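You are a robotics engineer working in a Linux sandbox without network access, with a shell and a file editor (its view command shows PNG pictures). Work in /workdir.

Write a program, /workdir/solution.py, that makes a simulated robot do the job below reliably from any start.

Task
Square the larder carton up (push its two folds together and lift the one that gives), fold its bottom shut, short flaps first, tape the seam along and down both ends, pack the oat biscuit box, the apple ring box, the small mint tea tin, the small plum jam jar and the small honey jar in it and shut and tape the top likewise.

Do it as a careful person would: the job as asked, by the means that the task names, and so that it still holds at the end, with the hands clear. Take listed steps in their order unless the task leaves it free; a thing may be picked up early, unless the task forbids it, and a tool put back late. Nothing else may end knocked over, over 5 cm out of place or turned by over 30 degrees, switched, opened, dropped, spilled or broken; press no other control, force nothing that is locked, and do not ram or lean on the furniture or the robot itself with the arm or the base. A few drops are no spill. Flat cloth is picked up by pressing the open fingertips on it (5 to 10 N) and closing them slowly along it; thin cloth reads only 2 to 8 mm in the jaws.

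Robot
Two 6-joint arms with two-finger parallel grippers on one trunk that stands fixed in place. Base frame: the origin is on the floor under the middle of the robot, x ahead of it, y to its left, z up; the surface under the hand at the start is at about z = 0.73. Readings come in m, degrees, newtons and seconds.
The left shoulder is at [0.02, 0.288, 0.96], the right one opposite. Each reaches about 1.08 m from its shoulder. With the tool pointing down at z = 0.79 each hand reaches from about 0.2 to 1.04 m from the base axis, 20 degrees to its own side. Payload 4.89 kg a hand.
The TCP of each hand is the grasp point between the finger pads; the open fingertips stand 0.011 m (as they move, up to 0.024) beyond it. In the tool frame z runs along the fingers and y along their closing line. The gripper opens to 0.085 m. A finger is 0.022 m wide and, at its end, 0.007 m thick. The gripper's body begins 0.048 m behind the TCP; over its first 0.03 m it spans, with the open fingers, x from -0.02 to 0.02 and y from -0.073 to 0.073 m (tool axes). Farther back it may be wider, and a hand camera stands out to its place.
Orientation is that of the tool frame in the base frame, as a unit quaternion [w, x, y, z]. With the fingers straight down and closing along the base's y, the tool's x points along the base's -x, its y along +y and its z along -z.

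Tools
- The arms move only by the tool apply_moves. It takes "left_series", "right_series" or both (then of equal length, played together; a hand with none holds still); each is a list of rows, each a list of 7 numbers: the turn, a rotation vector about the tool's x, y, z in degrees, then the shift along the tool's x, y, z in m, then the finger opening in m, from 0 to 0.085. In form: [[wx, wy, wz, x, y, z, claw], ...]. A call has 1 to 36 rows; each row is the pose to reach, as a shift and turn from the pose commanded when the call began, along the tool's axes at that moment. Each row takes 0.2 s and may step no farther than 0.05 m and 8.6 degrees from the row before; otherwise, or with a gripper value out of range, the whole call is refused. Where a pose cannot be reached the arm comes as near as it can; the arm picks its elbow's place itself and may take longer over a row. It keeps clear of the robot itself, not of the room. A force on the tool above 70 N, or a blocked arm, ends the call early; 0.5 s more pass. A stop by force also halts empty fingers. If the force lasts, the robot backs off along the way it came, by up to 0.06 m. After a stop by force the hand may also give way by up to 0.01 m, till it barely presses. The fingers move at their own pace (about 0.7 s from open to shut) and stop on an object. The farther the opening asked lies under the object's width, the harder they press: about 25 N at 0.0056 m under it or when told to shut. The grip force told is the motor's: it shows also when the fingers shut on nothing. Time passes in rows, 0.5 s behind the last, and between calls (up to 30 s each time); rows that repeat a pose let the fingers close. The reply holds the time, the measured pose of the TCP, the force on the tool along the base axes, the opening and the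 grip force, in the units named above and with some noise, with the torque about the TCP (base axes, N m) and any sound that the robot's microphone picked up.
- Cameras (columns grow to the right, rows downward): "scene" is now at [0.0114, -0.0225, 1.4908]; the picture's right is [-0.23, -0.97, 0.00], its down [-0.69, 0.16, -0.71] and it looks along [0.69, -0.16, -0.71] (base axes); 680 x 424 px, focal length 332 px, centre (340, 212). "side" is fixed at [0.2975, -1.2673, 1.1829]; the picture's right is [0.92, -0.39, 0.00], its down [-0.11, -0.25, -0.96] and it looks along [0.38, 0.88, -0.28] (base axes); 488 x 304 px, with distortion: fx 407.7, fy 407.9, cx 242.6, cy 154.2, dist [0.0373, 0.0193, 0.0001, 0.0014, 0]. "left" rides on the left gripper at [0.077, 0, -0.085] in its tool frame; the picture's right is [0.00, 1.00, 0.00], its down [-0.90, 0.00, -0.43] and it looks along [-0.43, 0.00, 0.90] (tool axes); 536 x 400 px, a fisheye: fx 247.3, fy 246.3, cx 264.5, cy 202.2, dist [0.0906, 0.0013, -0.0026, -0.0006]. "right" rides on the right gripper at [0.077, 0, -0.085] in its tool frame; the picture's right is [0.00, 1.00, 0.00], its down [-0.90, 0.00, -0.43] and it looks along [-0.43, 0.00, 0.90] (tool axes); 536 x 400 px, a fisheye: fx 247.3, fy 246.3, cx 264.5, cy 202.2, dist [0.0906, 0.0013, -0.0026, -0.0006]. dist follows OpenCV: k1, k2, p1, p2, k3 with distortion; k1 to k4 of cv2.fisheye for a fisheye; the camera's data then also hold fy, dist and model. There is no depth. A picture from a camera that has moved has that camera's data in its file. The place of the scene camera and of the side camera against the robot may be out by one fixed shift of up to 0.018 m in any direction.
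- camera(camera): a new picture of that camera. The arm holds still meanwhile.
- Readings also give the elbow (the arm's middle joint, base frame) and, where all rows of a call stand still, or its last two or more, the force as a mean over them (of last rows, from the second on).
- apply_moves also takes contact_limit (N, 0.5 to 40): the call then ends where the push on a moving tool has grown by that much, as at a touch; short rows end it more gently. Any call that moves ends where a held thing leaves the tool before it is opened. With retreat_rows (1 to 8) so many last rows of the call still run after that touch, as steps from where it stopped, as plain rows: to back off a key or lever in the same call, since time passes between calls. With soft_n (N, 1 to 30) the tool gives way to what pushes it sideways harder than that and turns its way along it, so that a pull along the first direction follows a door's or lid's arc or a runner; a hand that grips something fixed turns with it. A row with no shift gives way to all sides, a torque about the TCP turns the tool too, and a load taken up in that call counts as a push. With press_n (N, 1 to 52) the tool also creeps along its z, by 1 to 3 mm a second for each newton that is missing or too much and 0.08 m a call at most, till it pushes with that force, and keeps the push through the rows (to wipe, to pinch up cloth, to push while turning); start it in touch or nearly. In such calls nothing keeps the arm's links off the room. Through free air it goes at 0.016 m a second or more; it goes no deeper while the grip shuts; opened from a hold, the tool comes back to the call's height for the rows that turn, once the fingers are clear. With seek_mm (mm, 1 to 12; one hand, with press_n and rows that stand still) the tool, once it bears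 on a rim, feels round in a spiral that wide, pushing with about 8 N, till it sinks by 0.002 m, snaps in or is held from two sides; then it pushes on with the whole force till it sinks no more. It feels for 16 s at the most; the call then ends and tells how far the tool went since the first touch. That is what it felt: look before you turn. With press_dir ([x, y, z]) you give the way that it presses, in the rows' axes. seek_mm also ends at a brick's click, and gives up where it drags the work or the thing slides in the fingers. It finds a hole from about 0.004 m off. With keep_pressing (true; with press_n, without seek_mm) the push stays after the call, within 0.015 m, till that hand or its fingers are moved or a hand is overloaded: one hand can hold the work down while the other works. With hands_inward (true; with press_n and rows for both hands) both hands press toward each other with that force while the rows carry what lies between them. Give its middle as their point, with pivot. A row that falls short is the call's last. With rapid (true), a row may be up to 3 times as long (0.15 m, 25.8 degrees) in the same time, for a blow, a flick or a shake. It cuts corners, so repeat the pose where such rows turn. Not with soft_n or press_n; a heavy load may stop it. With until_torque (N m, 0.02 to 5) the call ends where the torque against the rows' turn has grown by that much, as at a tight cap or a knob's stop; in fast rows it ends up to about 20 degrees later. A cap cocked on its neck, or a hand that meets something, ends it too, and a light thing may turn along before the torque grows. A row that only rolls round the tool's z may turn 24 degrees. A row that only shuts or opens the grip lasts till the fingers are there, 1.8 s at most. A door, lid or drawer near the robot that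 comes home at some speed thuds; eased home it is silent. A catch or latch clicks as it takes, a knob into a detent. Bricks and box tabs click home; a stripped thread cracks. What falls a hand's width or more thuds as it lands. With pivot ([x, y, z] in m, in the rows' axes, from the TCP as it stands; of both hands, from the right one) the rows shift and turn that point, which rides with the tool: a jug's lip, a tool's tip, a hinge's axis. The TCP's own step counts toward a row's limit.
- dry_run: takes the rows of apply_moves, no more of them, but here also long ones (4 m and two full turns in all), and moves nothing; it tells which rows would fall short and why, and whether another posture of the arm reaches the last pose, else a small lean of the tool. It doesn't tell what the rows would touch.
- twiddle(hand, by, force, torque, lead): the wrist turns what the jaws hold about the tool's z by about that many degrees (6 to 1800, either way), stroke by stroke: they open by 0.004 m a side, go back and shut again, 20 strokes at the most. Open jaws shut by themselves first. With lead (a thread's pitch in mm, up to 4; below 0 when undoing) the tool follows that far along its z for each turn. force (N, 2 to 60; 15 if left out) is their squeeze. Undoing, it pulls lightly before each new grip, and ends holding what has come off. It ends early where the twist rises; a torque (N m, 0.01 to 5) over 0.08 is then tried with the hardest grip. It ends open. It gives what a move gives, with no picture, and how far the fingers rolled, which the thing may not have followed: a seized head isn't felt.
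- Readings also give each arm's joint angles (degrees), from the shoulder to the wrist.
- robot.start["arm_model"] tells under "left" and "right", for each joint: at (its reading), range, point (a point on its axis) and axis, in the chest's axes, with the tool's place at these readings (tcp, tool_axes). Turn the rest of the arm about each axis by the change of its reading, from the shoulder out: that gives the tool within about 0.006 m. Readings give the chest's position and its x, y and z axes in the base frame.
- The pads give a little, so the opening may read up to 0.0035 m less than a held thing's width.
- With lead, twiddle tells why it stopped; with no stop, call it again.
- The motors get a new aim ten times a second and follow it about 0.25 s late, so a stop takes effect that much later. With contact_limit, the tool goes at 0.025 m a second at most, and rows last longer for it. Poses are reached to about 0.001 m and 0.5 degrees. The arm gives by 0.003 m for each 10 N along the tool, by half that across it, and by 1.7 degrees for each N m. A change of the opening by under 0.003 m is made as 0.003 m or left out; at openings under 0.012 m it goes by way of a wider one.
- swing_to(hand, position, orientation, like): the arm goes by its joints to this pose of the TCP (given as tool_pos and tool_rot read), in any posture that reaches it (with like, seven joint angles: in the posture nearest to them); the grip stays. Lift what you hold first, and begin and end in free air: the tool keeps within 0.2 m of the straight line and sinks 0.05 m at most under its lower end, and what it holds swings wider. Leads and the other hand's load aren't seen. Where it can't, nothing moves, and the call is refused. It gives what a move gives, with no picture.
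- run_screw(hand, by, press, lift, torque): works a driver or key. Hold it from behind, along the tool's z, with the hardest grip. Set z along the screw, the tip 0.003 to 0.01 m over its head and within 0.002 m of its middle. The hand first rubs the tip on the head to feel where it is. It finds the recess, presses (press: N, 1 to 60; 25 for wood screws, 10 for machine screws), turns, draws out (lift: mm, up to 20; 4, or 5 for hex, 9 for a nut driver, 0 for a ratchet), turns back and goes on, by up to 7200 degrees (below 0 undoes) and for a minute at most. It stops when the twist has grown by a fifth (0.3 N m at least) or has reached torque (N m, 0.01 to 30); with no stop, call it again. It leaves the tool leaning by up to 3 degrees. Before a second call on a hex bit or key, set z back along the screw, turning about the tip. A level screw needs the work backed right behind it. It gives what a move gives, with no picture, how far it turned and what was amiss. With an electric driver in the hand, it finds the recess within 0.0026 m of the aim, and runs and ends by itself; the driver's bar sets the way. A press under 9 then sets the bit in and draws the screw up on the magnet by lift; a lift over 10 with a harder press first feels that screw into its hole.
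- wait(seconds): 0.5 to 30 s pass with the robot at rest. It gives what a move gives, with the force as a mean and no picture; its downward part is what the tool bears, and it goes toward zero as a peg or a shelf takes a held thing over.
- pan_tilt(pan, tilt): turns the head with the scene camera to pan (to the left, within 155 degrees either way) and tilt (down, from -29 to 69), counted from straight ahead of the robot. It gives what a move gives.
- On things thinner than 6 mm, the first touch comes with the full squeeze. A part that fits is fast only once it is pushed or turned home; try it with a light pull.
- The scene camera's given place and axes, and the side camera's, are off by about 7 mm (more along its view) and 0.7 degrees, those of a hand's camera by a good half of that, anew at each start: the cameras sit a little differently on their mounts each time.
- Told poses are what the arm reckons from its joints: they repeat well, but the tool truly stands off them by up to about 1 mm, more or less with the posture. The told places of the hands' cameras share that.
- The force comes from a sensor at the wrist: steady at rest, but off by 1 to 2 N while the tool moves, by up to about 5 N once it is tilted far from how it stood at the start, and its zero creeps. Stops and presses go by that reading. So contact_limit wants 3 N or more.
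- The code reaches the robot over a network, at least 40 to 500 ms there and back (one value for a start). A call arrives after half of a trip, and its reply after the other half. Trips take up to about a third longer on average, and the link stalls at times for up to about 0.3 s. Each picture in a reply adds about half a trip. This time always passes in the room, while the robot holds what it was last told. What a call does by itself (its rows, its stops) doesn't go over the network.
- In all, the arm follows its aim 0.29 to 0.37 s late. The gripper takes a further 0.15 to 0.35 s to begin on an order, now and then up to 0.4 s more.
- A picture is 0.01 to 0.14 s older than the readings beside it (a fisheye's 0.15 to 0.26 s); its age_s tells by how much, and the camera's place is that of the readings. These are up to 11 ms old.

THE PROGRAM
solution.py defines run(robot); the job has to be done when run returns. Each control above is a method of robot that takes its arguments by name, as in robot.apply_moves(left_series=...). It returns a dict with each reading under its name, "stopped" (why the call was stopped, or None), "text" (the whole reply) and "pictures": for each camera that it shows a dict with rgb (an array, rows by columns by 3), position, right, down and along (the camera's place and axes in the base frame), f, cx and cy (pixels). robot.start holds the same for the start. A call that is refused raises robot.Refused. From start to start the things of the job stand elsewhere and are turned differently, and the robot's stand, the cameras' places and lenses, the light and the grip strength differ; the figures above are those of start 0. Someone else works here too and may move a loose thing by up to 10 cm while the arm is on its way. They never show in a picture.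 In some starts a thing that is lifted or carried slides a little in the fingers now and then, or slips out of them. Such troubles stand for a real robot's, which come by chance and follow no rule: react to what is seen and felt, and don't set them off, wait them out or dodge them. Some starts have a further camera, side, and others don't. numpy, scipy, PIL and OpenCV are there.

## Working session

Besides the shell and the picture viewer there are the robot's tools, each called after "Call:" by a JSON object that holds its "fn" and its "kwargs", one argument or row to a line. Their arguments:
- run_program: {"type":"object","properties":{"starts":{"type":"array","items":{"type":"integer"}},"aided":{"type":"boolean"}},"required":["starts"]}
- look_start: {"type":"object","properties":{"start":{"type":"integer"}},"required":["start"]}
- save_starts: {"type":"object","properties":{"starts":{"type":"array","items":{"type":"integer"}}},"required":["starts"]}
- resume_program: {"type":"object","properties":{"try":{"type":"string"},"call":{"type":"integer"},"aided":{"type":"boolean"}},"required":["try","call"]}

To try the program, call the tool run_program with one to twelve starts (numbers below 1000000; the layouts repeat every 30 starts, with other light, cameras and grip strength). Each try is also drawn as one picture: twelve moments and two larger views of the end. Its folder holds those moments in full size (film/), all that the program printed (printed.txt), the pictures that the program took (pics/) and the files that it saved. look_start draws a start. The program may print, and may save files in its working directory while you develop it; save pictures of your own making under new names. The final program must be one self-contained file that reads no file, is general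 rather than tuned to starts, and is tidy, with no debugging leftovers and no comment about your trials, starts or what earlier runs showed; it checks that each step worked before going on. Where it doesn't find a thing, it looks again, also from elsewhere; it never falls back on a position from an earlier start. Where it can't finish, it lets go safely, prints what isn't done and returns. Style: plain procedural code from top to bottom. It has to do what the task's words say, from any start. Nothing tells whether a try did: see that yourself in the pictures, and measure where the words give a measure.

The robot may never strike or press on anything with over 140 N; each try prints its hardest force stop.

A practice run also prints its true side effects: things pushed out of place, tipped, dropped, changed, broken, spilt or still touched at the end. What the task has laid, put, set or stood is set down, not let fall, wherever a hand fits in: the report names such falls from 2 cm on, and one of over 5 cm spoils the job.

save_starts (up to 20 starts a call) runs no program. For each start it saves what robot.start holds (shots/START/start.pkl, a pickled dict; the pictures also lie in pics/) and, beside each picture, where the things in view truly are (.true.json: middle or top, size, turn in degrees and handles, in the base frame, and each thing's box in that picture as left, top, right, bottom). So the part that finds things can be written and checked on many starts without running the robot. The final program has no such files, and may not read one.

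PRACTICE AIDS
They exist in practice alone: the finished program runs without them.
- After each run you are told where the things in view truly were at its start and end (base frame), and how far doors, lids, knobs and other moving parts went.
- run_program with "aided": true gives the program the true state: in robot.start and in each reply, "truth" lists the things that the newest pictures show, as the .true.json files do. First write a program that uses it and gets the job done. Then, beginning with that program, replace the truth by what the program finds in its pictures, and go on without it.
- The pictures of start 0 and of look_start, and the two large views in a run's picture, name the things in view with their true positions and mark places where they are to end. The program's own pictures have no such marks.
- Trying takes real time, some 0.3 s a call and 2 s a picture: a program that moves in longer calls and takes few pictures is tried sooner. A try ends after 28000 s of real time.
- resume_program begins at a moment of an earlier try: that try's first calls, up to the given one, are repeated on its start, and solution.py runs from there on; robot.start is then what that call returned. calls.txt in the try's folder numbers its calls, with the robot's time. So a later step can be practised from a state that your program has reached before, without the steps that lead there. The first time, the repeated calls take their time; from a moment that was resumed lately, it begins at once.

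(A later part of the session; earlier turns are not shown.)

```bash
cd /workdir; cat src/a_base.py src/b_sight.py
```

```text
"""Square a flat carton up, shut and tape its bottom, pack five groceries, shut and tape its top.

Lengths are in metres and angles in degrees. A pose on the table is (x, y, yaw). The carton's
own x runs along its seam, away from the left arm. A hand's aim is (position, axes, opening).
"""
from functools import partial
from itertools import product

import cv2
import numpy as np
from scipy.optimize import minimize
from scipy.spatial.transform import Rotation

A = np.array
X, Y, UP = np.eye(3)
TABLE = 0.73
BOARD = 0.01
CLEAR = 1.07
OPEN = 0.085
BASE = {'left': A([0.06, 0.42, 0.96]), 'right': A([0.06, -0.42, 0.96])}
JOINT_RANGE = A([[-165, 165], [-90, 107], [18, 159], [-61, 268], [15, 165], [-172, 172]])
CAMERA_IN_TOOL = A([0.077, 0, -0.085])

# The carton: inner half sizes, flaps, and the creases' distances from the middle of the walls.
HALF_X, HALF_Y, FLAP, CARD = 0.11, 0.075, 0.075, 0.0034
SHORT_CREASE, LONG_CREASE = 0.0465, 0.0505
MIDDLE = {'bottom': 0.8557, 'top': 0.7822}
FLOOR = TABLE + 2 * CARD
WORK_YAW = -45

# The tape gun as it lies: x from handle to nose, z up from its middle.
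GUN_MIDDLE = 0.029
GUN_GRIP = A([-0.053, -0.017, -0.002])
GUN_NOSE = A([0.153, -0.051, -0.029])
ROLLER = A([0.142, -0.051, -0.001])
ROLLER_RADIUS = 0.012
GUN_SLANT = 42
TAB = 0.058

# The goods in packing order, with their places in the carton: along the seam, and on which side of it.
PLACES = {'oat biscuit box': (-0.049, -1), 'apple ring box': (0.054, -1), 'mint tea tin': (0.0, 1),
          'plum jam jar': (-0.067, 1), 'honey jar': (0.067, 1)}

STATE = {}


class Failed(Exception):
    """A step did not work."""


# ---------------------------------------------------------------- geometry

def unit(v):
    return A(v, float) / np.linalg.norm(v)


def level(v):
    return unit([v[0], v[1], 0])


def cos(angle):
    return np.cos(np.radians(angle))


def sin(angle):
    return np.sin(np.radians(angle))


def rot(axis, angle):
    return Rotation.from_rotvec(unit(axis) * angle, degrees=True).as_matrix()


def turn_between(first, second):
    return Rotation.from_matrix(first.T @ second).as_rotvec(degrees=True)


def frame(fingers, camera):
    """Tool axes with the fingers along one direction and the camera toward another."""
    z = unit(fingers)
    x = unit(camera - z * np.dot(camera, z))
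    return np.column_stack([x, np.cross(z, x), z])


def placed(points, pose, height=TABLE):
    return A(points, float) @ rot(UP, pose[2]).T + [pose[0], pose[1], height]


def axes_of(pose):
    return rot(UP, pose[2]).T[:2]


def tip_at(point, axes, opening=0.0, across=(0, 0)):
    """The aim that brings the fingertips, or a point across their end, to this point."""
    beyond = np.sqrt(0.05715 ** 2 - (opening / 2 - 0.0062) ** 2) - 0.0333
    return point - axes @ [*across, beyond], axes, opening


def shifted(aim, shift):
    return aim[0] + shift, aim[1], aim[2]


def joints_for(hand, position, axes):
    """The six joint angles for a tool pose, or None where the arm cannot take it."""
    side = np.sign(BASE[hand][1])
    z = axes[:, 2]
    wrist = position - 0.242 * z - BASE[hand]
    heading = np.degrees(np.arctan2(wrist[1], wrist[0]) + side * np.arcsin(min(1, 0.134 / np.hypot(*wrist[:2]))))
    out, across = rot(UP, heading).T[:2]
    link = np.cross(across, unit(np.dot(z, across) * across - z))
    x, y = np.dot(wrist - 0.1 * link, out), wrist[2] - 0.1 * link[2]
    bend = (x * x + y * y - 0.425 ** 2 - 0.392 ** 2) / (2 * 0.425 * 0.392)
    if abs(bend) > 1:
        return None
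    elbow = np.arccos(bend)
    lift = np.arctan2(x, y) - np.arctan2(0.392 * np.sin(elbow), 0.425 + 0.392 * bend)
    pitch = (lift + elbow - np.arctan2(-link[2], np.dot(link, out)) + 1.33) % (2 * np.pi) - 1.33
    roll = np.arctan2(side * np.dot(np.cross(link, axes[:, 0]), z), -np.dot(link, axes[:, 0]))
    return np.append(-side * heading, np.degrees([lift, elbow, pitch, np.arccos(-side * np.dot(z, across)), roll]))


def skeleton(hand, joints):
    """The arm's bends from the elbow to the TCP, and the tool's axes."""
    side = np.sign(BASE[hand][1])
    out, across = rot(UP, -side * joints[0]).T[:2]
    lift, forearm = joints[1], joints[1] + joints[2]
    link = cos(forearm - joints[3]) * out - sin(forearm - joints[3]) * UP
    z = -side * cos(joints[4]) * across - sin(joints[4]) * np.cross(link, across)
    limbs = [0.425 * (sin(lift) * out + cos(lift) * UP), 0.392 * (sin(forearm) * out + cos(forearm) * UP),
             -side * 0.134 * across, 0.1 * link, 0.242 * z]
    return BASE[hand] + np.cumsum(limbs, axis=0), frame(z, rot(-side * z, joints[5]) @ -link)


def reaches(hand, *aims):
    """Whether the arm can go through these aims without a jump of its wrist."""
    before = None
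    for aim in aims:
        joints = joints_for(hand, *aim[:2])
        if joints is None or np.any(joints < JOINT_RANGE[:, 0]) or np.any(joints > JOINT_RANGE[:, 1]):
            return False
        if before is not None and abs(joints[5] - before[5]) > 180:
            return False
        before = joints
    return True


def first_in_reach(hand, choices, aims_for):
    for choice in choices:
        if reaches(hand, *aims_for(choice)):
            return choice
    raise Failed(f'the {hand} hand cannot reach')


# ---------------------------------------------------------------- motion

def read_aim(hand):
    reply = STATE['reply']
    w, x, y, z = reply[hand + '_tool_rot']
    return A(reply[hand + '_tool_pos'], float), Rotation.from_quat([x, y, z, w]).as_matrix(), STATE[hand][2]


def force(hand):
    return A(STATE['reply'][hand + '_contact_force'], float)


def rows_along(way, step, turn):
    rows = [{hand: STATE[hand] for hand in way[0]}]
    for goal in way:
        start = rows[-1]
        turns = {hand: turn_between(start[hand][1], goal[hand][1]) for hand in goal}
        count = max(max(np.linalg.norm(goal[hand][0] - start[hand][0]) / step, np.linalg.norm(turns[hand]) / turn, 1) for hand in goal)
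        for share in np.linspace(0, 1, int(np.ceil(count - 1e-6)) + 1)[1:]:
            rows.append({hand: (start[hand][0] + share * (goal[hand][0] - start[hand][0]),
                                start[hand][1] @ Rotation.from_rotvec(share * turns[hand], degrees=True).as_matrix(),
                                goal[hand][2]) for hand in goal})
    return rows[1:]


def play(way, step=0.04, turn=8.0, hold=0, touch=None):
    """Take one or both hands through a list of {hand: aim}. Tells whether a touch ended it."""
    rows = rows_along(way, step, turn)
    rows += rows[-1:] * hold
    while rows:
        part, rows = rows[:36], rows[36:]
        call = {'contact_limit': touch} if touch else {}
        for hand in part[0]:
            position, axes, _ = STATE[hand]
            call[hand + '_series'] = [[*turn_between(axes, row[hand][1]).tolist(), *(axes.T @ (row[hand][0] - position)).tolist(),
                                       float(row[hand][2])] for row in part]
        STATE['reply'] = STATE['robot'].apply_moves(**call)
        STATE.update(part[-1])
        STATE['heard'] += STATE['reply']['text'].partition('heard')[2].partition('\n')[0]
        stop = STATE['reply']['stopped']
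        for hand in part[0]:
            position, axes, _ = read_aim(hand)
            slack = 0.003 if f'{hand} hand out of reach' in STATE['reply']['text'] else 0.04
            if np.linalg.norm(position - STATE[hand][0]) > slack or np.linalg.norm(turn_between(axes, STATE[hand][1])) > 10:
                stop = stop or f'the {hand} hand cannot reach'
        if stop:
            STATE.update({hand: read_aim(hand) for hand in (BASE if STATE['reply']['stopped'] else part[0])})
            if 'as much as was asked' in stop:
                return True
            if 'left the tool' not in stop:
                raise Failed(stop)
            if any(hand in stop for hand in STATE['put down']):
                STATE['put down'] = {}
                raise Failed('it slipped out of the fingers')
            done = np.argmin([sum(np.linalg.norm(row[hand][0] - STATE[hand][0]) for hand in row) for row in part])
            rows = rows_along(part[done:] + rows, step, turn)
    return False


def move(hand, *aims, **options):
    return play([{hand: aim} for aim in aims], **options)


def nudge(hand, shift, **options):
    return move(hand, shifted(STATE[hand], shift), **options)


def set_jaws(hand, opening):
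    move(hand, (*STATE[hand][:2], opening), hold=3)
    return STATE['reply'][hand + '_width']


def raised(hand, aim, height):
    """The aim brought up to a height; drawn toward the shoulder, and rolled off the wrist's stop, as far as the reach needs."""
    joints = joints_for(hand, *aim[:2])
    roll = 0 if joints is None else joints[5]
    lift = UP * max(0, height - aim[0][2])
    home = level(BASE[hand] - aim[0])
    for turn, pull in product((0, 20, -20), np.arange(0, 0.3, 0.01)):
        high = aim[0] + lift + pull * home, aim[1] @ rot(UP, turn), aim[2]
        if reaches(hand, high) and abs(joints_for(hand, *high[:2])[5] - roll) < 180:
            return high
    raise Failed(f'the {hand} hand cannot reach')


def travel(hand, aim, height=CLEAR):
    """Up, across by the joints, and down to the aim. There, in free air, any drift of the commanded pose is taken out."""
    start, end = raised(hand, STATE[hand], height), raised(hand, aim, height)
    first, last = joints_for(hand, *start[:2]), joints_for(hand, *end[:2])
    way = [start]
    for share in np.linspace(0, 1, 120)[1:-1]:
        (*_, position), axes = skeleton(hand, first + share * (last - first))
        if np.linalg.norm(position - way[-1][0]) > 0.034 or np.linalg.norm(turn_between(way[-1][1], axes)) > 6.4:
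            way.append((position, axes, aim[2]))
    move(hand, *way, end, aim, step=0.045, turn=8.4, hold=2)
    position, axes, _ = read_aim(hand)
    note('arrived', hand, (position - aim[0]) * 1000, turn_between(axes, aim[1]))
    if np.linalg.norm(position - aim[0]) > 0.0025 or np.linalg.norm(turn_between(axes, aim[1])) > 0.6:
        STATE[hand] = read_aim(hand)
        move(hand, aim, hold=2)


def parking(hand):
    return BASE[hand] * [6, 1.2, 1.15], frame(-UP, -X), OPEN


def park(*hands):
    for hand in hands:
        if np.linalg.norm(STATE[hand][0] - parking(hand)[0]) > 0.01:
            travel(hand, parking(hand))


# ---------------------------------------------------------------- sight

def within(values, low, high, soft):
    return np.clip(np.minimum(values - low, high - values) / soft + 0.5, 0, 1).astype(np.float32)


def develop(picture):
    """A picture's camera data and colour layers. Colours count relative to the green table."""
    rgb = np.log(cv2.GaussianBlur(picture['rgb'].astype(np.float32), (0, 0), 0.7) + 4)
    red, blue, light = rgb[..., 0] - rgb[..., 1], rgb[..., 2] - rgb[..., 1], rgb[..., 1]
    green = (red < 0.02) & (red > -0.3) & (blue < -0.12) & (blue > -0.45) & (light > 3.6)
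    usual = [np.median(layer[green]) for layer in (red, blue, light)] if green.sum() > 1500 else (-0.12, -0.26, 5.0)
    red, blue, light = red - usual[0], blue - usual[1], light - usual[2]
    lit = within(light, -1.7, 9, 0.4)
    table = within(red, -0.2, 0.13, 0.06) * within(blue, -0.2, 0.13, 0.06) * lit
    scarlet = within(red + blue, 0.6, 9, 0.2) * within(light + red, 0.1, 9, 0.2)
    wood = within(red, 0.08, 0.62, 0.06) * within(blue - 0.25 * light, -0.17, 0.17, 0.08) * within(light, -9, -0.05, 0.1)
    return {
        'eye': A(picture['position'], float),
        'axes': np.column_stack([picture['right'], picture['down'], picture['along']]),
        'focal': (picture['f'], picture.get('fy', picture['f'])),
        'centre': (picture['cx'], picture['cy']),
        'fisheye': picture['dist'] if picture.get('model') == 'fisheye' else None,
        'table': table,
        'goods': np.clip(1 - table - wood, 0, 1),
        'card': within(red, 0.16, 0.65, 0.2) * within(blue, -0.7, 0.07, 0.14) * lit,
        'blue': within(blue - red, 0.42, 9, 0.3) * lit,
        'orange': np.clip(2 * (red - blue), 0, 2.2).astype(np.float32) * lit,
        'tape': within(blue, -9, -0.22, 0.1) * within(red, 0.4, 1.2, 0.1),
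        'red': scarlet,
        'label': within(red + blue, -9, 0.6, 0.2),
        'white': within(blue, 0.08, 0.5, 0.06) * within(light, 0.15, 9, 0.1),
        'bright': (3 * light + 1.5 * red).astype(np.float32),
    }


def remounted(view, error):
    """The view with its camera shifted and turned on its mount."""
    return dict(view, eye=view['eye'] + view['axes'] @ error[:3],
                axes=view['axes'] @ Rotation.from_rotvec(error[3:], degrees=True).as_matrix())


def snap(camera):
    view = remounted(develop(STATE['robot'].camera(camera=camera)['pictures'][camera]), STATE['mount'][camera])
    return dict(view, eye=view['eye'] + STATE['scene shift']) if camera == 'scene' else view


def look(hand, target, height, swivel=35):
    """Bring a hand's camera over a point, as nearly as the arm reaches, and take a picture."""
    out = level(target - BASE[hand])

    def aim(pull):
        eye = target + UP * height - out * pull
        axes = frame(target - eye, rot(UP, -swivel * np.sign(BASE[hand][1])) @ out) @ rot(Y, 10)
        return eye - axes @ CAMERA_IN_TOOL, axes, OPEN
    travel(hand, first_in_reach(hand, map(aim, np.arange(0, 0.5, 0.02)), lambda a: [a]))
    return snap(hand)


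def pixels(view, points):
    seen = (points - view['eye']).astype(np.float32) @ view['axes'].astype(np.float32)
    if view['fisheye'] is None:
        scale = 1 / np.maximum(seen[..., 2], 1e-3)
    else:
        off = np.hypot(seen[..., 0], seen[..., 1]) + 1e-9
        angle = np.arctan2(off, seen[..., 2])
        scale = angle * np.polyval([*view['fisheye'][::-1], 1], angle * angle) / off
    return [(view['centre'][i] + view['focal'][i] * scale * seen[..., i]).astype(np.float32) for i in (0, 1)]


def sample(view, layer, points):
    """A layer's values where these points appear; nan outside the picture."""
    columns, rows = pixels(view, points.reshape(-1, points.shape[-2], 3))
    return cv2.remap(view[layer], columns, rows, cv2.INTER_LINEAR, borderValue=np.nan).reshape(points.shape[:-1])


def outline(view, parts, gap, count):
    """About count points so many pixels inside and outside the outline that these convex parts show together."""
    ahead = unit(parts[0].mean(0) - view['eye'])
    across = frame(ahead, view['axes'][:, 0])[:, :2]
    hulls = []
    for rays in (part - view['eye'] for part in parts):
        hulls.append(rays[cv2.convexHull((rays @ across / (rays @ ahead)[:, None]).astype(np.float32), returnPoints=False).ravel()])
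    first, second = np.vstack(hulls), np.vstack([np.roll(hull, -1, 0) for hull in hulls])
    outward = np.cross(second, first)
    spans = np.linalg.norm(outward, axis=1) + 1e-12
    outward /= spans[:, None]
    run = np.append(0, np.cumsum(spans / np.sum(first * second, axis=1)))
    at = (np.arange(count * len(parts)) + 0.5) / (count * len(parts)) * run[-1]
    edge = np.searchsorted(run, at) - 1
    points = first[edge] + (second - first)[edge] * ((at - run[edge]) / np.diff(run)[edge])[:, None]
    step = outward[edge] * gap / view['focal'][0] * np.linalg.norm(points, axis=1)[:, None]
    starts = np.cumsum([0] + [len(hull) for hull in hulls[:-1]])
    shown = (np.maximum.reduceat((points + step) @ outward.T, starts, axis=1) > 0).all(1)
    return view['eye'] + (points - step)[shown], view['eye'] + (points + step)[shown]


def agreement(view, body, pose, gap=3, count=160, shifts=0):
    """How well a body, {layer: convex parts}, matches the picture at this pose: up to 1."""
    scores = []
    for layer, parts in body.items():
        inside, outside = (sample(view, layer, rim + shifts) for rim in outline(view, [placed(part, pose) for part in parts], gap, count))
        scores.append(np.nan_to_num(np.clip(inside - outside, -0.3, 1)).mean(-1))
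    return np.mean(scores, axis=0)


def polish(score, start, steps):
    size = len(steps)
    options = {'initial_simplex': np.vstack([np.zeros(size), np.eye(size)]), 'xatol': 0.04, 'adaptive': True}
    best = minimize(lambda v: -score(start + v * A(steps)), np.zeros(size), method='Nelder-Mead', options=options)
    return start + best.x * A(steps)


def search(view, body, guess, span, turn, step):
    """The best pose of a body within span and turn of a guess, and its agreement."""
    pose = A(guess, float)
    corners = corners_of(body)
    size = np.hypot(corners[:, 0], corners[:, 1]).max()
    pixel = np.linalg.norm(placed(corners, pose).mean(0) - view['eye']) / view['focal'][0]
    for _ in range(2):
        line = np.arange(-span, span + step / 2, step)
        shifts = box(line, line, [0])
        yaws = pose[2] + np.linspace(-turn, turn, 2 * int(np.radians(turn) * size / step / 1.5 + 0.5) + 1)
        scores = A([agreement(view, body, [*pose[:2], yaw], max(1.5, step / pixel), 40, shifts[:, None]) for yaw in yaws])
        i, j = np.unravel_index(scores.argmax(), scores.shape)
        pose = np.append(pose[:2] + shifts[j, :2], yaws[i])
        span, turn, step = 2 * step, min(turn, np.degrees(3 * step / size)), step / 2
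    pose = polish(lambda p: agreement(view, body, p, 1.5), pose, [0.002, 0.002, np.degrees(0.002 / size)])
    return pose, agreement(view, body, pose)


# ---------------------------------------------------------------- the things' shapes

def box(xs, ys, zs):
    return np.stack(np.meshgrid(xs, ys, zs, indexing='ij'), -1).reshape(-1, 3).astype(float)


def slab(half_x, half_y, *heights):
    return box([-half_x, half_x], [-half_y, half_y], heights)


def disc(x, y, radius, *heights):
    return A([[x + radius * cos(angle), y + radius * sin(angle), z] for angle in range(0, 360, 15) for z in heights])


def corners_of(body):
    return np.vstack([part for parts in body.values() for part in parts])


def lying_carton(angle, shut=False):
    """The carton on a long wall, its short walls raised by this angle; origin under that wall."""
    near, far = LONG_CREASE + FLAP, LONG_CREASE + (CARD if shut else FLAP)
    half = HALF_X + CARD * sin(angle)
    lower = box([-half, half], [-near, far], [0, CARD])
    return {'card': [np.vstack([lower, lower + [2 * HALF_Y * cos(angle), 0, 2 * HALF_Y * sin(angle) + CARD]])]}


def standing_carton(end, skew=0, far=0, near=0, left=0, right=0):
    """The carton with that end up, skewed and with its short and long flaps folded by these angles."""
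    middle = MIDDLE[end] - TABLE
    parts = [slab(HALF_X, HALF_Y, 0, 2 * CARD)] if end == 'top' else []
    for side, short, long in ((1, far, left), (-1, near, right)):
        parts += [part * [side, side, 1] for part in (
            box([HALF_X, HALF_X + CARD], [-HALF_Y, HALF_Y], [0, middle + SHORT_CREASE]),
            box([-HALF_X, HALF_X], [HALF_Y, HALF_Y + CARD], [0, middle + LONG_CREASE]),
            box([0, CARD], [CARD - HALF_Y, HALF_Y - CARD], [0, FLAP]) @ rot(Y, short) + [HALF_X, 0, middle + SHORT_CREASE],
            box([-HALF_X, HALF_X], [0, CARD], [0, FLAP]) @ rot(X, -long) + [0, HALF_Y, middle + LONG_CREASE])]
    return {'card': [part @ [[1, 0, 0], [sin(skew), cos(skew), 0], [0, 0, 1]] for part in parts]}


FLAT_CARTON = {'card': [np.vstack([box([-0.11], [-0.1255, 0.1255], [0, CARD]), box([-0.111], [-0.1215, 0.1215], [0.007]),
                                   box([0.04, 0.259], [-0.1255, 0.1255], [0.0125]), box([0.259], [-0.1215, 0.1215], [0.005])])]}
GUN = {'blue': [disc(0.036, 0.008, 0.0365, 0.0515), box([-0.153, -0.032], [-0.028, -0.006], [0.009, 0.049])],
       'orange': [disc(0.036, 0.008, 0.0545, 0.008, 0.0535)]}
TAPE_WEB = [np.vstack([disc(*ROLLER[:2], ROLLER_RADIUS, -0.024, 0.024), box([0.084], [0.033], [-0.024, 0.024])])]


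def stance(name, size, turn, top=None, grip=None):
    """One way for one of the goods to stand, or to lie after a fall.

    It has a size, a turn either way that covers all its yaws, looks to know it by, and a place for the fingertips.
    """
    length, width, height = size
    if 'jar' not in name:
        body = slab(length / 2, width / 2, 0, height)
    elif top:
        body = np.vstack([disc(0, 0, width / 2, 0, 0.045), disc(0, 0, 0.0235, height)])
    else:
        body = disc(0, 0, 0.025, -length / 2, length / 2) @ rot(Y, 90) + height / 2 * UP
    return {'name': name, 'size': A(size), 'turn': turn, 'looks': [top] * bool(top) + [{'goods': [body]}],
            'grip': grip or height - 0.018, 'aside': 0.022 if top else 0.036}


UPRIGHT = [
    stance('oat biscuit box', (0.095, 0.05, 0.042), 90, {'bright': [slab(0.0475, 0.025, 0.042)]}),
    stance('apple ring box', (0.085, 0.045, 0.05), 90, {'red': [slab(0.0425, 0.0225, 0.05)], 'label': [slab(0.0375, 0.0168, 0.05)]}),
    stance('mint tea tin', (0.051, 0.051, 0.068), 45, {'bright': [slab(0.0241, 0.0241, 0.068)]}),
    stance('plum jam jar', (0.052, 0.052, 0.062), 0, {'red': [disc(0, 0, 0.0235, 0.062)]}),
    stance('honey jar', (0.052, 0.052, 0.062), 0, {'bright': [disc(0, 0, 0.0235, 0.062)]}),
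]
FALLEN = [
    stance('oat biscuit box', (0.095, 0.042, 0.05), 90, {'bright': [slab(0.0475, 0.021, 0.05)]}),
    stance('apple ring box', (0.085, 0.05, 0.045), 90, {'red': [slab(0.0425, 0.025, 0.045)], 'label': [slab(0.0375, 0.0193, 0.045)]}),
    stance('mint tea tin', (0.068, 0.051, 0.051), 90),
    stance('plum jam jar', (0.062, 0.052, 0.052), 90, grip=0.019),
    stance('honey jar', (0.062, 0.052, 0.052), 90, grip=0.019),
]


def on_stand(looks, stand):
    return {layer: [part + stand * UP for part in parts] for layer, parts in looks.items()}


def match(view, thing, looks, near, span, turn):
    """The thing where these looks fit best: with its pose, the height of what it stands on, and the agreement."""
    pose, _ = search(view, on_stand(looks, thing.get('stand', BOARD / 2)), near, span, turn, 0.004)
    ring = placed(disc(0, 0, thing['size'][0] / 2 + 0.012, 0), pose)
    stand = thing.get('stand', BOARD * (np.nansum(sample(view, 'table', ring)) < 0.55 * np.nansum(1 - sample(view, 'goods', ring))))
    pose, score = search(view, on_stand(looks, stand), pose, 0.008, min(turn, 4), 0.002)
    return dict(thing, pose=pose * [1, 1, turn > 0], stand=stand, score=score)


def blotted(view, points):
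    """The view with the convex body of these points taken out of the goods' layers."""
    rim = cv2.convexHull(np.column_stack(pixels(view, outline(view, [points], 2, 40)[1])).astype(np.int32))
    return dict(view, **{layer: cv2.fillConvexPoly(view[layer].copy(), rim, float('nan')) for layer in ('red', 'label', 'bright', 'goods')})


def find_goods(view, names, near):
    """{name: thing}, the best matches first: of the upright tops, then, with those blotted out, of all stances and looks."""
    found = {}
    for least, stances, count in ((0.87, UPRIGHT, 1), (0.58, UPRIGHT + FALLEN, 2)):
        things = [match(view, way, looks, [*near[:2], 0], 0.22, way['turn'])
                  for way in stances if way['name'] in names and way['name'] not in found for looks in way['looks'][:count]]
        for thing in sorted(things, key=lambda thing: -thing['score']):
            taken = any(name == thing['name'] or apart(thing, other) < 0.04 for name, other in found.items())
            if thing['score'] > least and not taken and distance_to(STATE['table']['top'], thing['pose']) < 0.03:
                found[thing['name']] = thing
                view = blotted(view, placed(corners_of(thing['looks'][0]), thing['pose'], TABLE + thing['stand']))
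    return found


def apart(thing, other):
    return np.linalg.norm(thing['pose'][:2] - other['pose'][:2])
```

```bash
cd /workdir; cat src/c_find.py src/d_carton.py
```

```text
# ---------------------------------------------------------------- finding things

def scene_views():
    """Pictures from the head with the arms out of the way: as it stands, then turned aside."""
    park('left', 'right')
    yield snap('scene')
    for pan in (-35, 10, -15):
        STATE['robot'].pan_tilt(pan=pan, tilt=45)
        yield snap('scene')


def find_on_table(name, body, yaw, turn):
    for view in scene_views():
        poses = [search(view, body, [0.8, y, yaw], 0.3, turn, 0.012) for y in (-0.6, -0.1)]
        pose, score = max(poses, key=lambda found: found[1])
        if score > 0.55:
            return pose
    raise Failed(f'the {name} is not to be seen')


def fit_carton(view, shape, angles):
    fit = np.append(search(view, shape(*angles), STATE['carton'], 0.12, 24, 0.008)[0], angles)
    for gap in (10, 5, 2):
        fit = polish(lambda v: agreement(view, shape(*v[3:]), v, gap, 60) - 1e-5 * np.sum((v[3:] - angles) ** 2),
                     fit, gap * A([8e-4, 8e-4, 0.3] + [1] * len(angles)))
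    return agreement(view, shape(*fit[3:]), fit), fit


def find_carton(shape, *states):
    """Look for the carton near where it last was. Each state is a guess at its shape's angles. Gives pose and angles."""
    states = states or [()]
    corners = corners_of(shape(*states[0]))
    top = corners[:, 2].max()
    for swivel in (35, -80, 150):
        middle = placed((corners.min(0) + corners.max(0)) * [0.5, 0.5, 0], STATE['carton'], TABLE + top)
        view = look('right', middle, 0.34 - 0.45 * top, swivel)
        score, fit = max((fit_carton(view, shape, angles) for angles in states), key=lambda found: found[0])
        note('carton', fit, score, view=view, body=shape(*fit[3:]))
        if score > 0.55:
            moved = np.linalg.norm(fit[:2] - STATE['carton'][:2])
            STATE['carton'] = fit[:3]
            if moved < 0.05:
                return fit[:3], fit[3:]
    raise Failed('the carton is not as expected')


def calibrate():
    """Find how the right camera sits on its mount from three views of the flat carton."""
    for _ in range(3):
        guess = find_on_table('flat carton', FLAT_CARTON, -90, 90)
        STATE['mount']['right'] = np.zeros(6)
        views = [look('right', placed([0.074, 0, 0], guess), height, swivel) for swivel, height in ((175, 0.38), (-80, 0.36), (35, 0.31))]
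        singly = [search(view, FLAT_CARTON, guess, 0.04, 6, 0.008) for view in views]
        fit = np.append(np.mean([pose for pose, _ in singly], 0), np.zeros(6))

        def together(v, gap):
            return [agreement(remounted(view, v[3:]), FLAT_CARTON, v[:3], gap) for view in views]
        for gap in (8, 4, 2):
            fit = polish(lambda v: sum(together(v, gap)), fit, gap * A([7e-4, 7e-4, 0.2] + [7e-4] * 3 + [0.13] * 3))
        note('calibration', fit[:3], fit[3:6] * 1000, fit[6:], together(fit, 3), [s for _, s in singly])
        if all(score > max(0.35, 0.85 * alone) for score, (_, alone) in zip(together(fit, 3), singly)) and np.abs(fit[3:6]).max() < 0.02:
            STATE['carton'], STATE['mount']['right'] = fit[:3], fit[3:]
            STATE['scene shift'] = STATE['scene shift'] + np.append(fit[:2] - guess[:2], 0)
            return
    raise Failed('the views of the flat carton do not agree')


def table_map(view):
    """Points on the table's plane, and which of them are table top, bare table, leaflet and red goods."""
    grid = box(np.arange(0.3, 1.3, 0.01), np.arange(-0.9, 0.7, 0.01), [TABLE]).reshape(100, 160, 3)
    bare, white = (sample(view, layer, grid) > 0.5 for layer in ('table', 'white'))
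    _, labels, sizes, _ = cv2.connectedComponentsWithStats(cv2.erode(bare.astype(np.uint8), np.ones((2, 2))))
    large = (labels > 0) & (sizes[labels, 4] > 0.06 * sizes[1:, 4].max())
    top = cv2.fillConvexPoly(np.zeros(bare.shape, np.uint8), cv2.convexHull(cv2.findNonZero(large.astype(np.uint8))), 1) > 0
    leaflet = cv2.morphologyEx((white & top).astype(np.uint8), cv2.MORPH_CLOSE, np.ones((9, 9)))
    leaflet = cv2.morphologyEx(leaflet, cv2.MORPH_OPEN, np.ones((9, 9))) > 0
    red = (sample(view, 'red', grid + UP * 0.06) > 0.5) & top
    return {'grid': grid, 'top': top, 'bare': bare & top, 'leaflet': leaflet, 'red': red}


def distance_to(mask, points):
    """How far these points are from the marked part of the table's map."""
    distances = cv2.distanceTransform((~mask).astype(np.uint8), cv2.DIST_L2, 5) * 0.01
    cells = np.clip(np.round((points[..., :2] - [0.3, -0.9]) / 0.01), 0, A(mask.shape) - 1).astype(int)
    return distances[cells[..., 0], cells[..., 1]]


def choose_work_place(table, flat):
    """A place for the standing carton: on the table, clear of other things, near both arms."""
    local = (table['grid'] - [*flat[:2], 0]) @ rot(UP, flat[2])
    carton = (np.abs(local[..., 0] - 0.074) < 0.21) & (np.abs(local[..., 1]) < 0.15) & table['top']
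    spots = table['grid'][table['bare'] | carton]
    foot = spots[:, None] + placed(box([-0.115, 0, 0.115], [-0.08, 0, 0.08], [0]), [0, 0, WORK_YAW], 0)
    tall = spots[:, None] + placed([[0.26, 0.03, 0], [0.115, 0.14, 0], [-0.115, 0.14, 0]], [0, 0, WORK_YAW], 0)
    free = distance_to(table['top'] & ~table['bare'] & ~carton, foot)
    lacks = [(12, 0.02 - distance_to(~table['top'], foot) + distance_to(table['top'], foot)),
             (12, 0.02 - distance_to(table['leaflet'], tall)), (4, 0.07 - free), (1.2, 0.15 - free),
             (2, np.linalg.norm(spots[:, None, :2] - BASE['left'][:2], axis=2) - 1.02)]
    cost = np.linalg.norm(spots[:, :2] - [0.66, -0.17], axis=1) + sum(weight * np.maximum(0, lack).max(1) for weight, lack in lacks)
    return np.append(spots[cost.argmin(), :2], WORK_YAW)


# ---------------------------------------------------------------- squaring, standing, turning over

def square_up():
    """Stop the left fold, push the right one, lift it, and bend the walls past upright."""
    pose = find_carton(lambda: FLAT_CARTON)[0]
    ex, ey = axes_of(pose)
    folds = {'left': placed([-0.111, -0.025, 0], pose), 'right': placed([0.259, -0.025, 0], pose)}
    inward = {'left': ex, 'right': -ex}
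    leans = {}

    def finger(hand, point, tilt):
        side = np.dot(inward[hand], ex)
        axes = rot(ex, leans[hand]) @ rot(ey, -side * tilt) @ frame(-UP, -ey)
        return tip_at(point, axes, 0, (0.011 * min(1, leans[hand] / 5), -0.007 * side))

    def trial(hand, lean):
        leans[hand] = lean
        if hand == 'left':
            return [finger(hand, folds[hand] + 0.02 * ex + 0.02 * UP, 10)]
        return [finger(hand, folds[hand] + 0.015 * ex + 0.02 * UP, 20), finger(hand, folds[hand] - 0.03 * ex + 0.14 * UP, -3)]

    def touch_down(hand, tilt):
        """Feel for the table beside a fold. Gives how high the hand is held up."""
        travel(hand, finger(hand, folds[hand] - 0.009 * inward[hand] + 0.1 * UP, tilt), 0.95)
        nudge(hand, -0.075 * UP)
        if not nudge(hand, -0.035 * UP, step=0.002, touch=4):
            raise Failed('the table is not felt beside the carton')
        note('table', hand, STATE[hand][0][2] - finger(hand, folds[hand], tilt)[0][2])
        return STATE[hand][0][2] - finger(hand, folds[hand], tilt)[0][2]

    for hand, tilt, gap, highest in (('right', 20, 0.004, 0.0065), ('left', 10, 0.0005, 0.005)):
        first_in_reach(hand, range(0, 40, 3), lambda lean: trial(hand, lean))
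        if touch_down(hand, tilt) > highest + STATE['shoves'].count(hand) * 0.003:
            park(*(other for other in BASE if other != hand))
            touch_down(hand, -4)
            move(hand, shifted(STATE[hand], 0.002 * UP), shifted(STATE[hand], 0.002 * UP + 0.04 * inward[hand]), step=0.004)
            nudge(hand, 0.02 * UP - 0.01 * inward[hand])
            STATE['shoves'].append(hand)
            raise Failed('the carton had to be pushed clear of its neighbours first')
        nudge(hand, gap * UP)
    nudge('left', 0.009 * ex, step=0.004)
    unloaded = force('right')
    touched = nudge('right', -0.035 * ex, step=0.002, touch=6)
    stop = folds['left'] + STATE['left'][0] - finger('left', folds['left'], 10)[0]
    fold = folds['right'] + STATE['right'][0] - finger('right', folds['right'], 20)[0]
    note('folds', np.dot(fold - stop, ex))
    if not touched or abs(np.dot(fold - stop, ex) - 0.364) > 0.01:
        raise Failed('the folds are not felt')

    def along(angle):
        return cos(angle) * ex + sin(angle) * UP

    def both(angle, squeeze):
        tilt = np.interp(angle, [35, 85], [10, 42])
        slide = np.interp(angle, [15, 72], [0, 0.07]) * ex
        share = np.interp(angle, [20, 60], [0.5, 0])
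        hinge = fold - 2 * HALF_Y * along(2) + slide
        return {'left': finger('left', stop + slide + share * squeeze * ex + 0.014 * (sin(tilt) - sin(10)) * UP, tilt),
                'right': finger('right', hinge + (2 * HALF_Y - (1 - share) * squeeze) * along(angle), np.interp(angle, [20, 75], [20, -8]))}

    angle, squeeze = 2, 0.024
    play([both(angle, squeeze)], step=0.003, hold=2)
    for goal, wanted in ((2, STATE['push']), (14, STATE['push']), (26, 14), (48, 12), (70, 14), (92, 16), (104, 12), (118, 6)):
        felt = np.dot(force('right') - unloaded, along(angle))
        note('square', angle, squeeze, felt, force('left'))
        if angle >= 26 and felt < 2:
            STATE['push'] += 6
            raise Failed('the fold did not come up')
        eased = squeeze + (wanted - felt) * np.interp(goal, [20, 70], [0.00085, 0.0005])
        way = [both(*pair) for pair in zip(np.linspace(angle, goal, 8)[1:], np.linspace(squeeze, eased, 8)[1:])]
        play(way if goal <= 92 else [{'right': row['right']} for row in way], step=0.006, hold=2)
        angle, squeeze = goal, eased
        if goal == 92:
            move('left', shifted(STATE['left'], 0.012 * (UP - ex)), shifted(STATE['left'], 0.1 * UP - 0.03 * ex))
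            park('left')
    nudge('right', 0.045 * along(220), step=0.002, touch=8)
    move('right', *[both(angle, 0)['right'] for angle in np.linspace(132, 66, 12)], step=0.008)
    nudge('right', 0.03 * ex + 0.05 * UP)
    STATE['carton'] = np.append(pose[:2] + 0.055 * ex[:2], pose[2])
    if find_carton(lying_carton, [88])[1][0] < 55:
        raise Failed('the carton does not stay open')


def set_carton_down():
    felt = nudge('right', -0.05 * UP, step=0.002, touch=4)
    STATE['put down'] = {}
    set_jaws('right', 0.03)
    nudge('right', 0.07 * UP)
    return felt


def stand_up(end):
    """Pinch the upper flap that points at the robot, let the carton hang from it, and set it down."""
    pose, (angle,) = find_carton(partial(lying_carton, shut=end == 'top'), [88])
    ey = axes_of(pose)[1]
    middle = A([HALF_Y * cos(angle), 0, HALF_Y + CARD])
    corners = corners_of(lying_carton(angle, end == 'top')) - middle
    pinch = A([HALF_Y * cos(angle), 0.03 - LONG_CREASE - FLAP, HALF_Y + CARD / 2])
    start = placed(middle + pinch, pose)
    offset = rot(X, -90) @ pinch
    centre = start - rot(UP, pose[2]) @ offset

    def aims(choice):
        dip, side, final = choice

        def hanging(share, yaw, over, gap):
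            turn = rot(UP, yaw) @ rot(X, -90 * share)
            height = TABLE + gap - ((corners - pinch) @ turn.T)[:, 2].min()
            return A([*over[:2], height]), turn @ rot(X, -dip * (1 - share)) @ frame(Y, side * X), 0.0
        ready = start, hanging(0, pose[2], start, 0)[1], 0.05
        goal = placed(offset, [*STATE['work'][:2], final])
        return [shifted(ready, 0.03 * UP - 0.075 * ey), shifted(ready, -0.06 * ey), ready,
                *[hanging(share, pose[2], start, 0.04) for share in np.linspace(0, 1, 16)],
                *[hanging(1, yaw, centre + rot(UP, yaw) @ offset, 0.04) for yaw in np.linspace(pose[2], final, 20)],
                hanging(1, final, goal, 0.04), hanging(1, final, goal, 0.01)]

    way = aims(first_in_reach('right', product(range(10, 34, 2), (1, -1), (WORK_YAW - 180, WORK_YAW)), aims))
    travel('right', way[0])
    move('right', *way[:2], step=0.015)
    if move('right', way[2], step=0.005, touch=6) or not 0.0018 < set_jaws('right', 0) < 0.025:
        set_jaws('right', 0.05)
        move('right', way[1], step=0.015)
        raise Failed('the flap is not in the jaws')
    note('pinch', STATE['reply']['right_width'], force('right'))
    STATE['put down'] = {'right': set_carton_down}
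    move('right', *way[3:], step=0.02, hold=1)
    note('hanging', force('right'))
    STATE['carton'] = STATE['work']
    if not set_carton_down():
        raise Failed('the carton was not felt to stand')
    find_carton(partial(standing_carton, end), [0])


def tip_over():
    """Clamp the end walls between both hands and lay the carton down, its open end toward the right arm."""
    shut = standing_carton('bottom', 0, 90, 90, 90, 90)
    pose = find_carton(lambda: shut)[0]
    ex, ey = axes_of(pose)
    pivot = A([0, -0.02, MIDDLE['bottom'] - TABLE])
    corners = corners_of(shut) - pivot

    def clamp(share, gap, lift, choice):
        ahead, lean = choice
        height = lift - (corners @ rot(X, -90 * share).T)[:, 2].min()
        centre = placed([0, np.interp(share, [0, 1], [pivot[1], ahead]), height], pose)
        turning = rot(ex, 55 - 90 * share) @ frame(cos(40) * ex - sin(40) * UP, -UP)
        still = rot(ex, lean) @ frame(-sin(28) * ex - cos(28) * UP, ex)
        return {'left': tip_at(centre - (HALF_X + CARD + gap) * ex, turning, 0.05, (-0.011, 0)),
                'right': tip_at(centre + (HALF_X + CARD + gap) * ex, still, 0, (-0.011, 0))}

    choice = first_in_reach('right', product((0.036, 0.01, -0.02), range(0, 85, 5)),
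                            lambda c: [clamp(share, gap, 0.02, c)['right'] for share, gap in ((0, 0.018), (0.4, 0), (1, 0.012))])
    for hand in ('right', 'left'):
        travel(hand, clamp(0, 0.018, 0.02, choice)[hand])
    play([clamp(0, 0.01, 0, choice)], step=0.01, hold=2)
    unloaded = {hand: force(hand) for hand in BASE}

    def squeeze():
        return np.dot(force('right') - unloaded['right'] - force('left') + unloaded['left'], ex) / 2

    for gap in (-0.004, -0.006, -0.008):
        play([clamp(0, gap, 0, choice)], step=0.002, hold=2)
        note('clamp', gap, squeeze())
        if squeeze() > 6:
            break
    else:
        raise Failed('the end walls are not felt')
    play([clamp(share, gap, 0.012, choice) for share in np.linspace(0, 1, 24)], step=0.008, hold=1)
    note('turned', squeeze(), force('left'), force('right'))
    play([clamp(1, gap, 0, choice), clamp(1, 0.004, 0, choice)], step=0.002)
    play([clamp(1, 0.012, 0.02, choice)], step=0.01)
    park('left')
    STATE['carton'] = np.append(pose[:2] + choice[0] * ey[:2], pose[2])
    find_carton(partial(lying_carton, shut=True), [88])


# ---------------------------------------------------------------- folding the flaps

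def expect_push(hand, unloaded, low, high, what):
    push = (force(hand) - unloaded)[2]
    note(what, push, force(hand))
    if not low < push < high:
        raise Failed(f'{what}: the push is {push:.0f} N')


def press_down(unloaded, wanted, what):
    """Shift the left hand, which rests on the carton, until it pushes down about that hard. Gives the shift."""
    start = STATE['left'][0]
    for _ in range(4):
        push = (force('left') - unloaded)[2]
        note(what, push, force('left'))
        if abs(push - wanted) < 0.2 * wanted:
            return STATE['left'][0] - start
        nudge('left', np.clip(0.0005 * (push - wanted), -0.003, 0.003) * UP, step=0.003, hold=2)
    raise Failed(f'{what}: the push is {push:.0f} N')


def fold_short_flaps(pose, end):
    """Push both in together and well past flat, so that they stay more than half shut."""
    ex, ey = axes_of(pose)

    def on_face(hand, angle, gap, lean, tilt):
        side, tilt = (1, 0) if hand == 'right' else (-1, tilt)
        axes = rot(ex, lean) @ rot(ey, side * tilt) @ frame(-UP, side * ex)
        along, normal = cos(angle) * UP - side * sin(angle) * ex, sin(angle) * UP + side * cos(angle) * ex
        crease = placed([side * HALF_X, 0.09 * sin(lean), SHORT_CREASE], pose, MIDDLE[end])
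        radius = 0.052 if hand == 'right' else np.interp(angle, [45, 90], [0.046, 0.054])
        return tip_at(crease + radius * along + (CARD + gap + np.abs(normal @ axes[:, :2]) @ [0.011, 0.007]) * normal, axes)

    lean = first_in_reach('right', range(0, 36, 3), lambda a: [shifted(on_face('right', 0, 0.025, a, 0), 0.04 * UP)])
    tilt = first_in_reach('left', (40, 46, 52), lambda a: [on_face('left', angle, 0, lean, a) for angle in (0, 90, 121)])
    for hand in ('right', 'left'):
        travel(hand, on_face(hand, 0, 0.025, lean, tilt), MIDDLE[end] + 0.17)
    play([{hand: on_face(hand, angle, -0.002, lean, tilt) for hand in BASE} for angle in np.linspace(0, 121 if end == 'bottom' else 115, 24)], step=0.006, hold=12)
    note('short flaps', force('left'), force('right'))
    play([{hand: on_face(hand, angle, 0, lean, tilt) for hand in BASE} for angle in np.linspace(110, 50, 7)], step=0.012)
    play([{hand: shifted(STATE[hand], 0.08 * UP) for hand in BASE}], step=0.02)
    park('left')


def fold_long_flap(pose, end, side, start, half_way):
    """Press on the edge of a long flap, which keeps the carton from sliding, and draw it shut."""
    ex, ey = axes_of(pose)

    def on_edge(angle, lean, up=0.0):
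        push = min(16, 5.3 / max(sin(angle), 0.01))
        inward = np.interp(angle, [30, 50, 90], [FLAP, FLAP, FLAP - 0.006]) * sin(angle) - CARD / 2 * cos(angle) - 0.003 * cos(angle) ** 2
        height = FLAP * cos(angle) + CARD * sin(angle) - 0.00036 * push
        point = placed([-0.085, side * (HALF_Y - inward), LONG_CREASE + height + up], pose, MIDDLE[end])
        return tip_at(point, frame(sin(lean) * ex - cos(lean) * UP, -ey), 0, (0, 0.007))

    lean = first_in_reach('left', range(35, 60, 4), lambda a: [on_edge(0, a, 0.02), on_edge(90, a)])
    if np.linalg.norm(STATE['left'][0] - on_edge(start, lean)[0]) > 0.2:
        travel('left', shifted(on_edge(start, lean, 0.03), -0.04 * ex))
    move('left', on_edge(start, lean, 0.02), step=0.02, hold=1)
    unloaded = force('left')
    move('left', on_edge(start, lean, 0.008), on_edge(start, lean), step=0.003, hold=2)
    sunk = press_down(unloaded, 14, 'edge of a long flap')[2] if start < 15 else 0
    move('left', *[on_edge(angle, lean, sunk * cos(angle)) for angle in np.linspace(start, 52, 18)], step=0.004, hold=2)
    expect_push('left', unloaded, 2, 25, 'long flap half shut')
    half_way()
    move('left', *[on_edge(angle, lean, sunk * cos(angle)) for angle in np.linspace(52, 91, 12)], step=0.005, hold=8)
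    expect_push('left', unloaded, 2, 30, 'long flap shut')
    move('left', *[on_edge(angle, lean) for angle in np.linspace(90, 45, 6)], on_edge(45, lean, 0.05), step=0.012)


def fold_long_flaps(pose, end, far, near, left, right):
    """The right hand keeps both short flaps down until the left has a long flap over them."""
    ex, ey = axes_of(pose)
    if left < 38:
        keeper = tip_at(placed([FLAP * (sin(near) - sin(far)) / 2, -0.03, LONG_CREASE - 0.008], pose, MIDDLE[end]), frame(-UP, -ey), OPEN)
        travel('right', shifted(keeper, 0.1 * UP), MIDDLE[end] + 0.2)
        unloaded = force('right')
        move('right', keeper, step=0.012, hold=2, touch=20)
        expect_push('right', unloaded, -3, 15, 'short flaps held')
        away = shifted(keeper, 0.11 * UP - 0.005 * ey), shifted(keeper, 0.14 * UP + 0.05 * ex - 0.1 * ey)
        fold_long_flap(pose, end, 1, left, partial(move, 'right', *away, step=0.02))
    else:
        park('right')
    if right < 38:
        fold_long_flap(pose, end, -1, right, lambda: None)
    park('left')


def fold_flaps(end):
    """Look how far the flaps are, and fold whichever are next until all lie in."""
    states = (0, 0, 0, 0, 0), (0, 66, 66, 0, 0), (0, 80, 80, 40, 0), (0, 86, 86, 46, 46)
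    for _ in range(5):
        pose, (_, far, near, left, right) = find_carton(partial(standing_carton, end), *states)
        if min(far, near) < 50:
            fold_short_flaps(pose, end)
        elif min(left, right) < 38:
            fold_long_flaps(pose, end, far, near, left, right)
        else:
            return
    raise Failed('the flaps do not stay folded')
```

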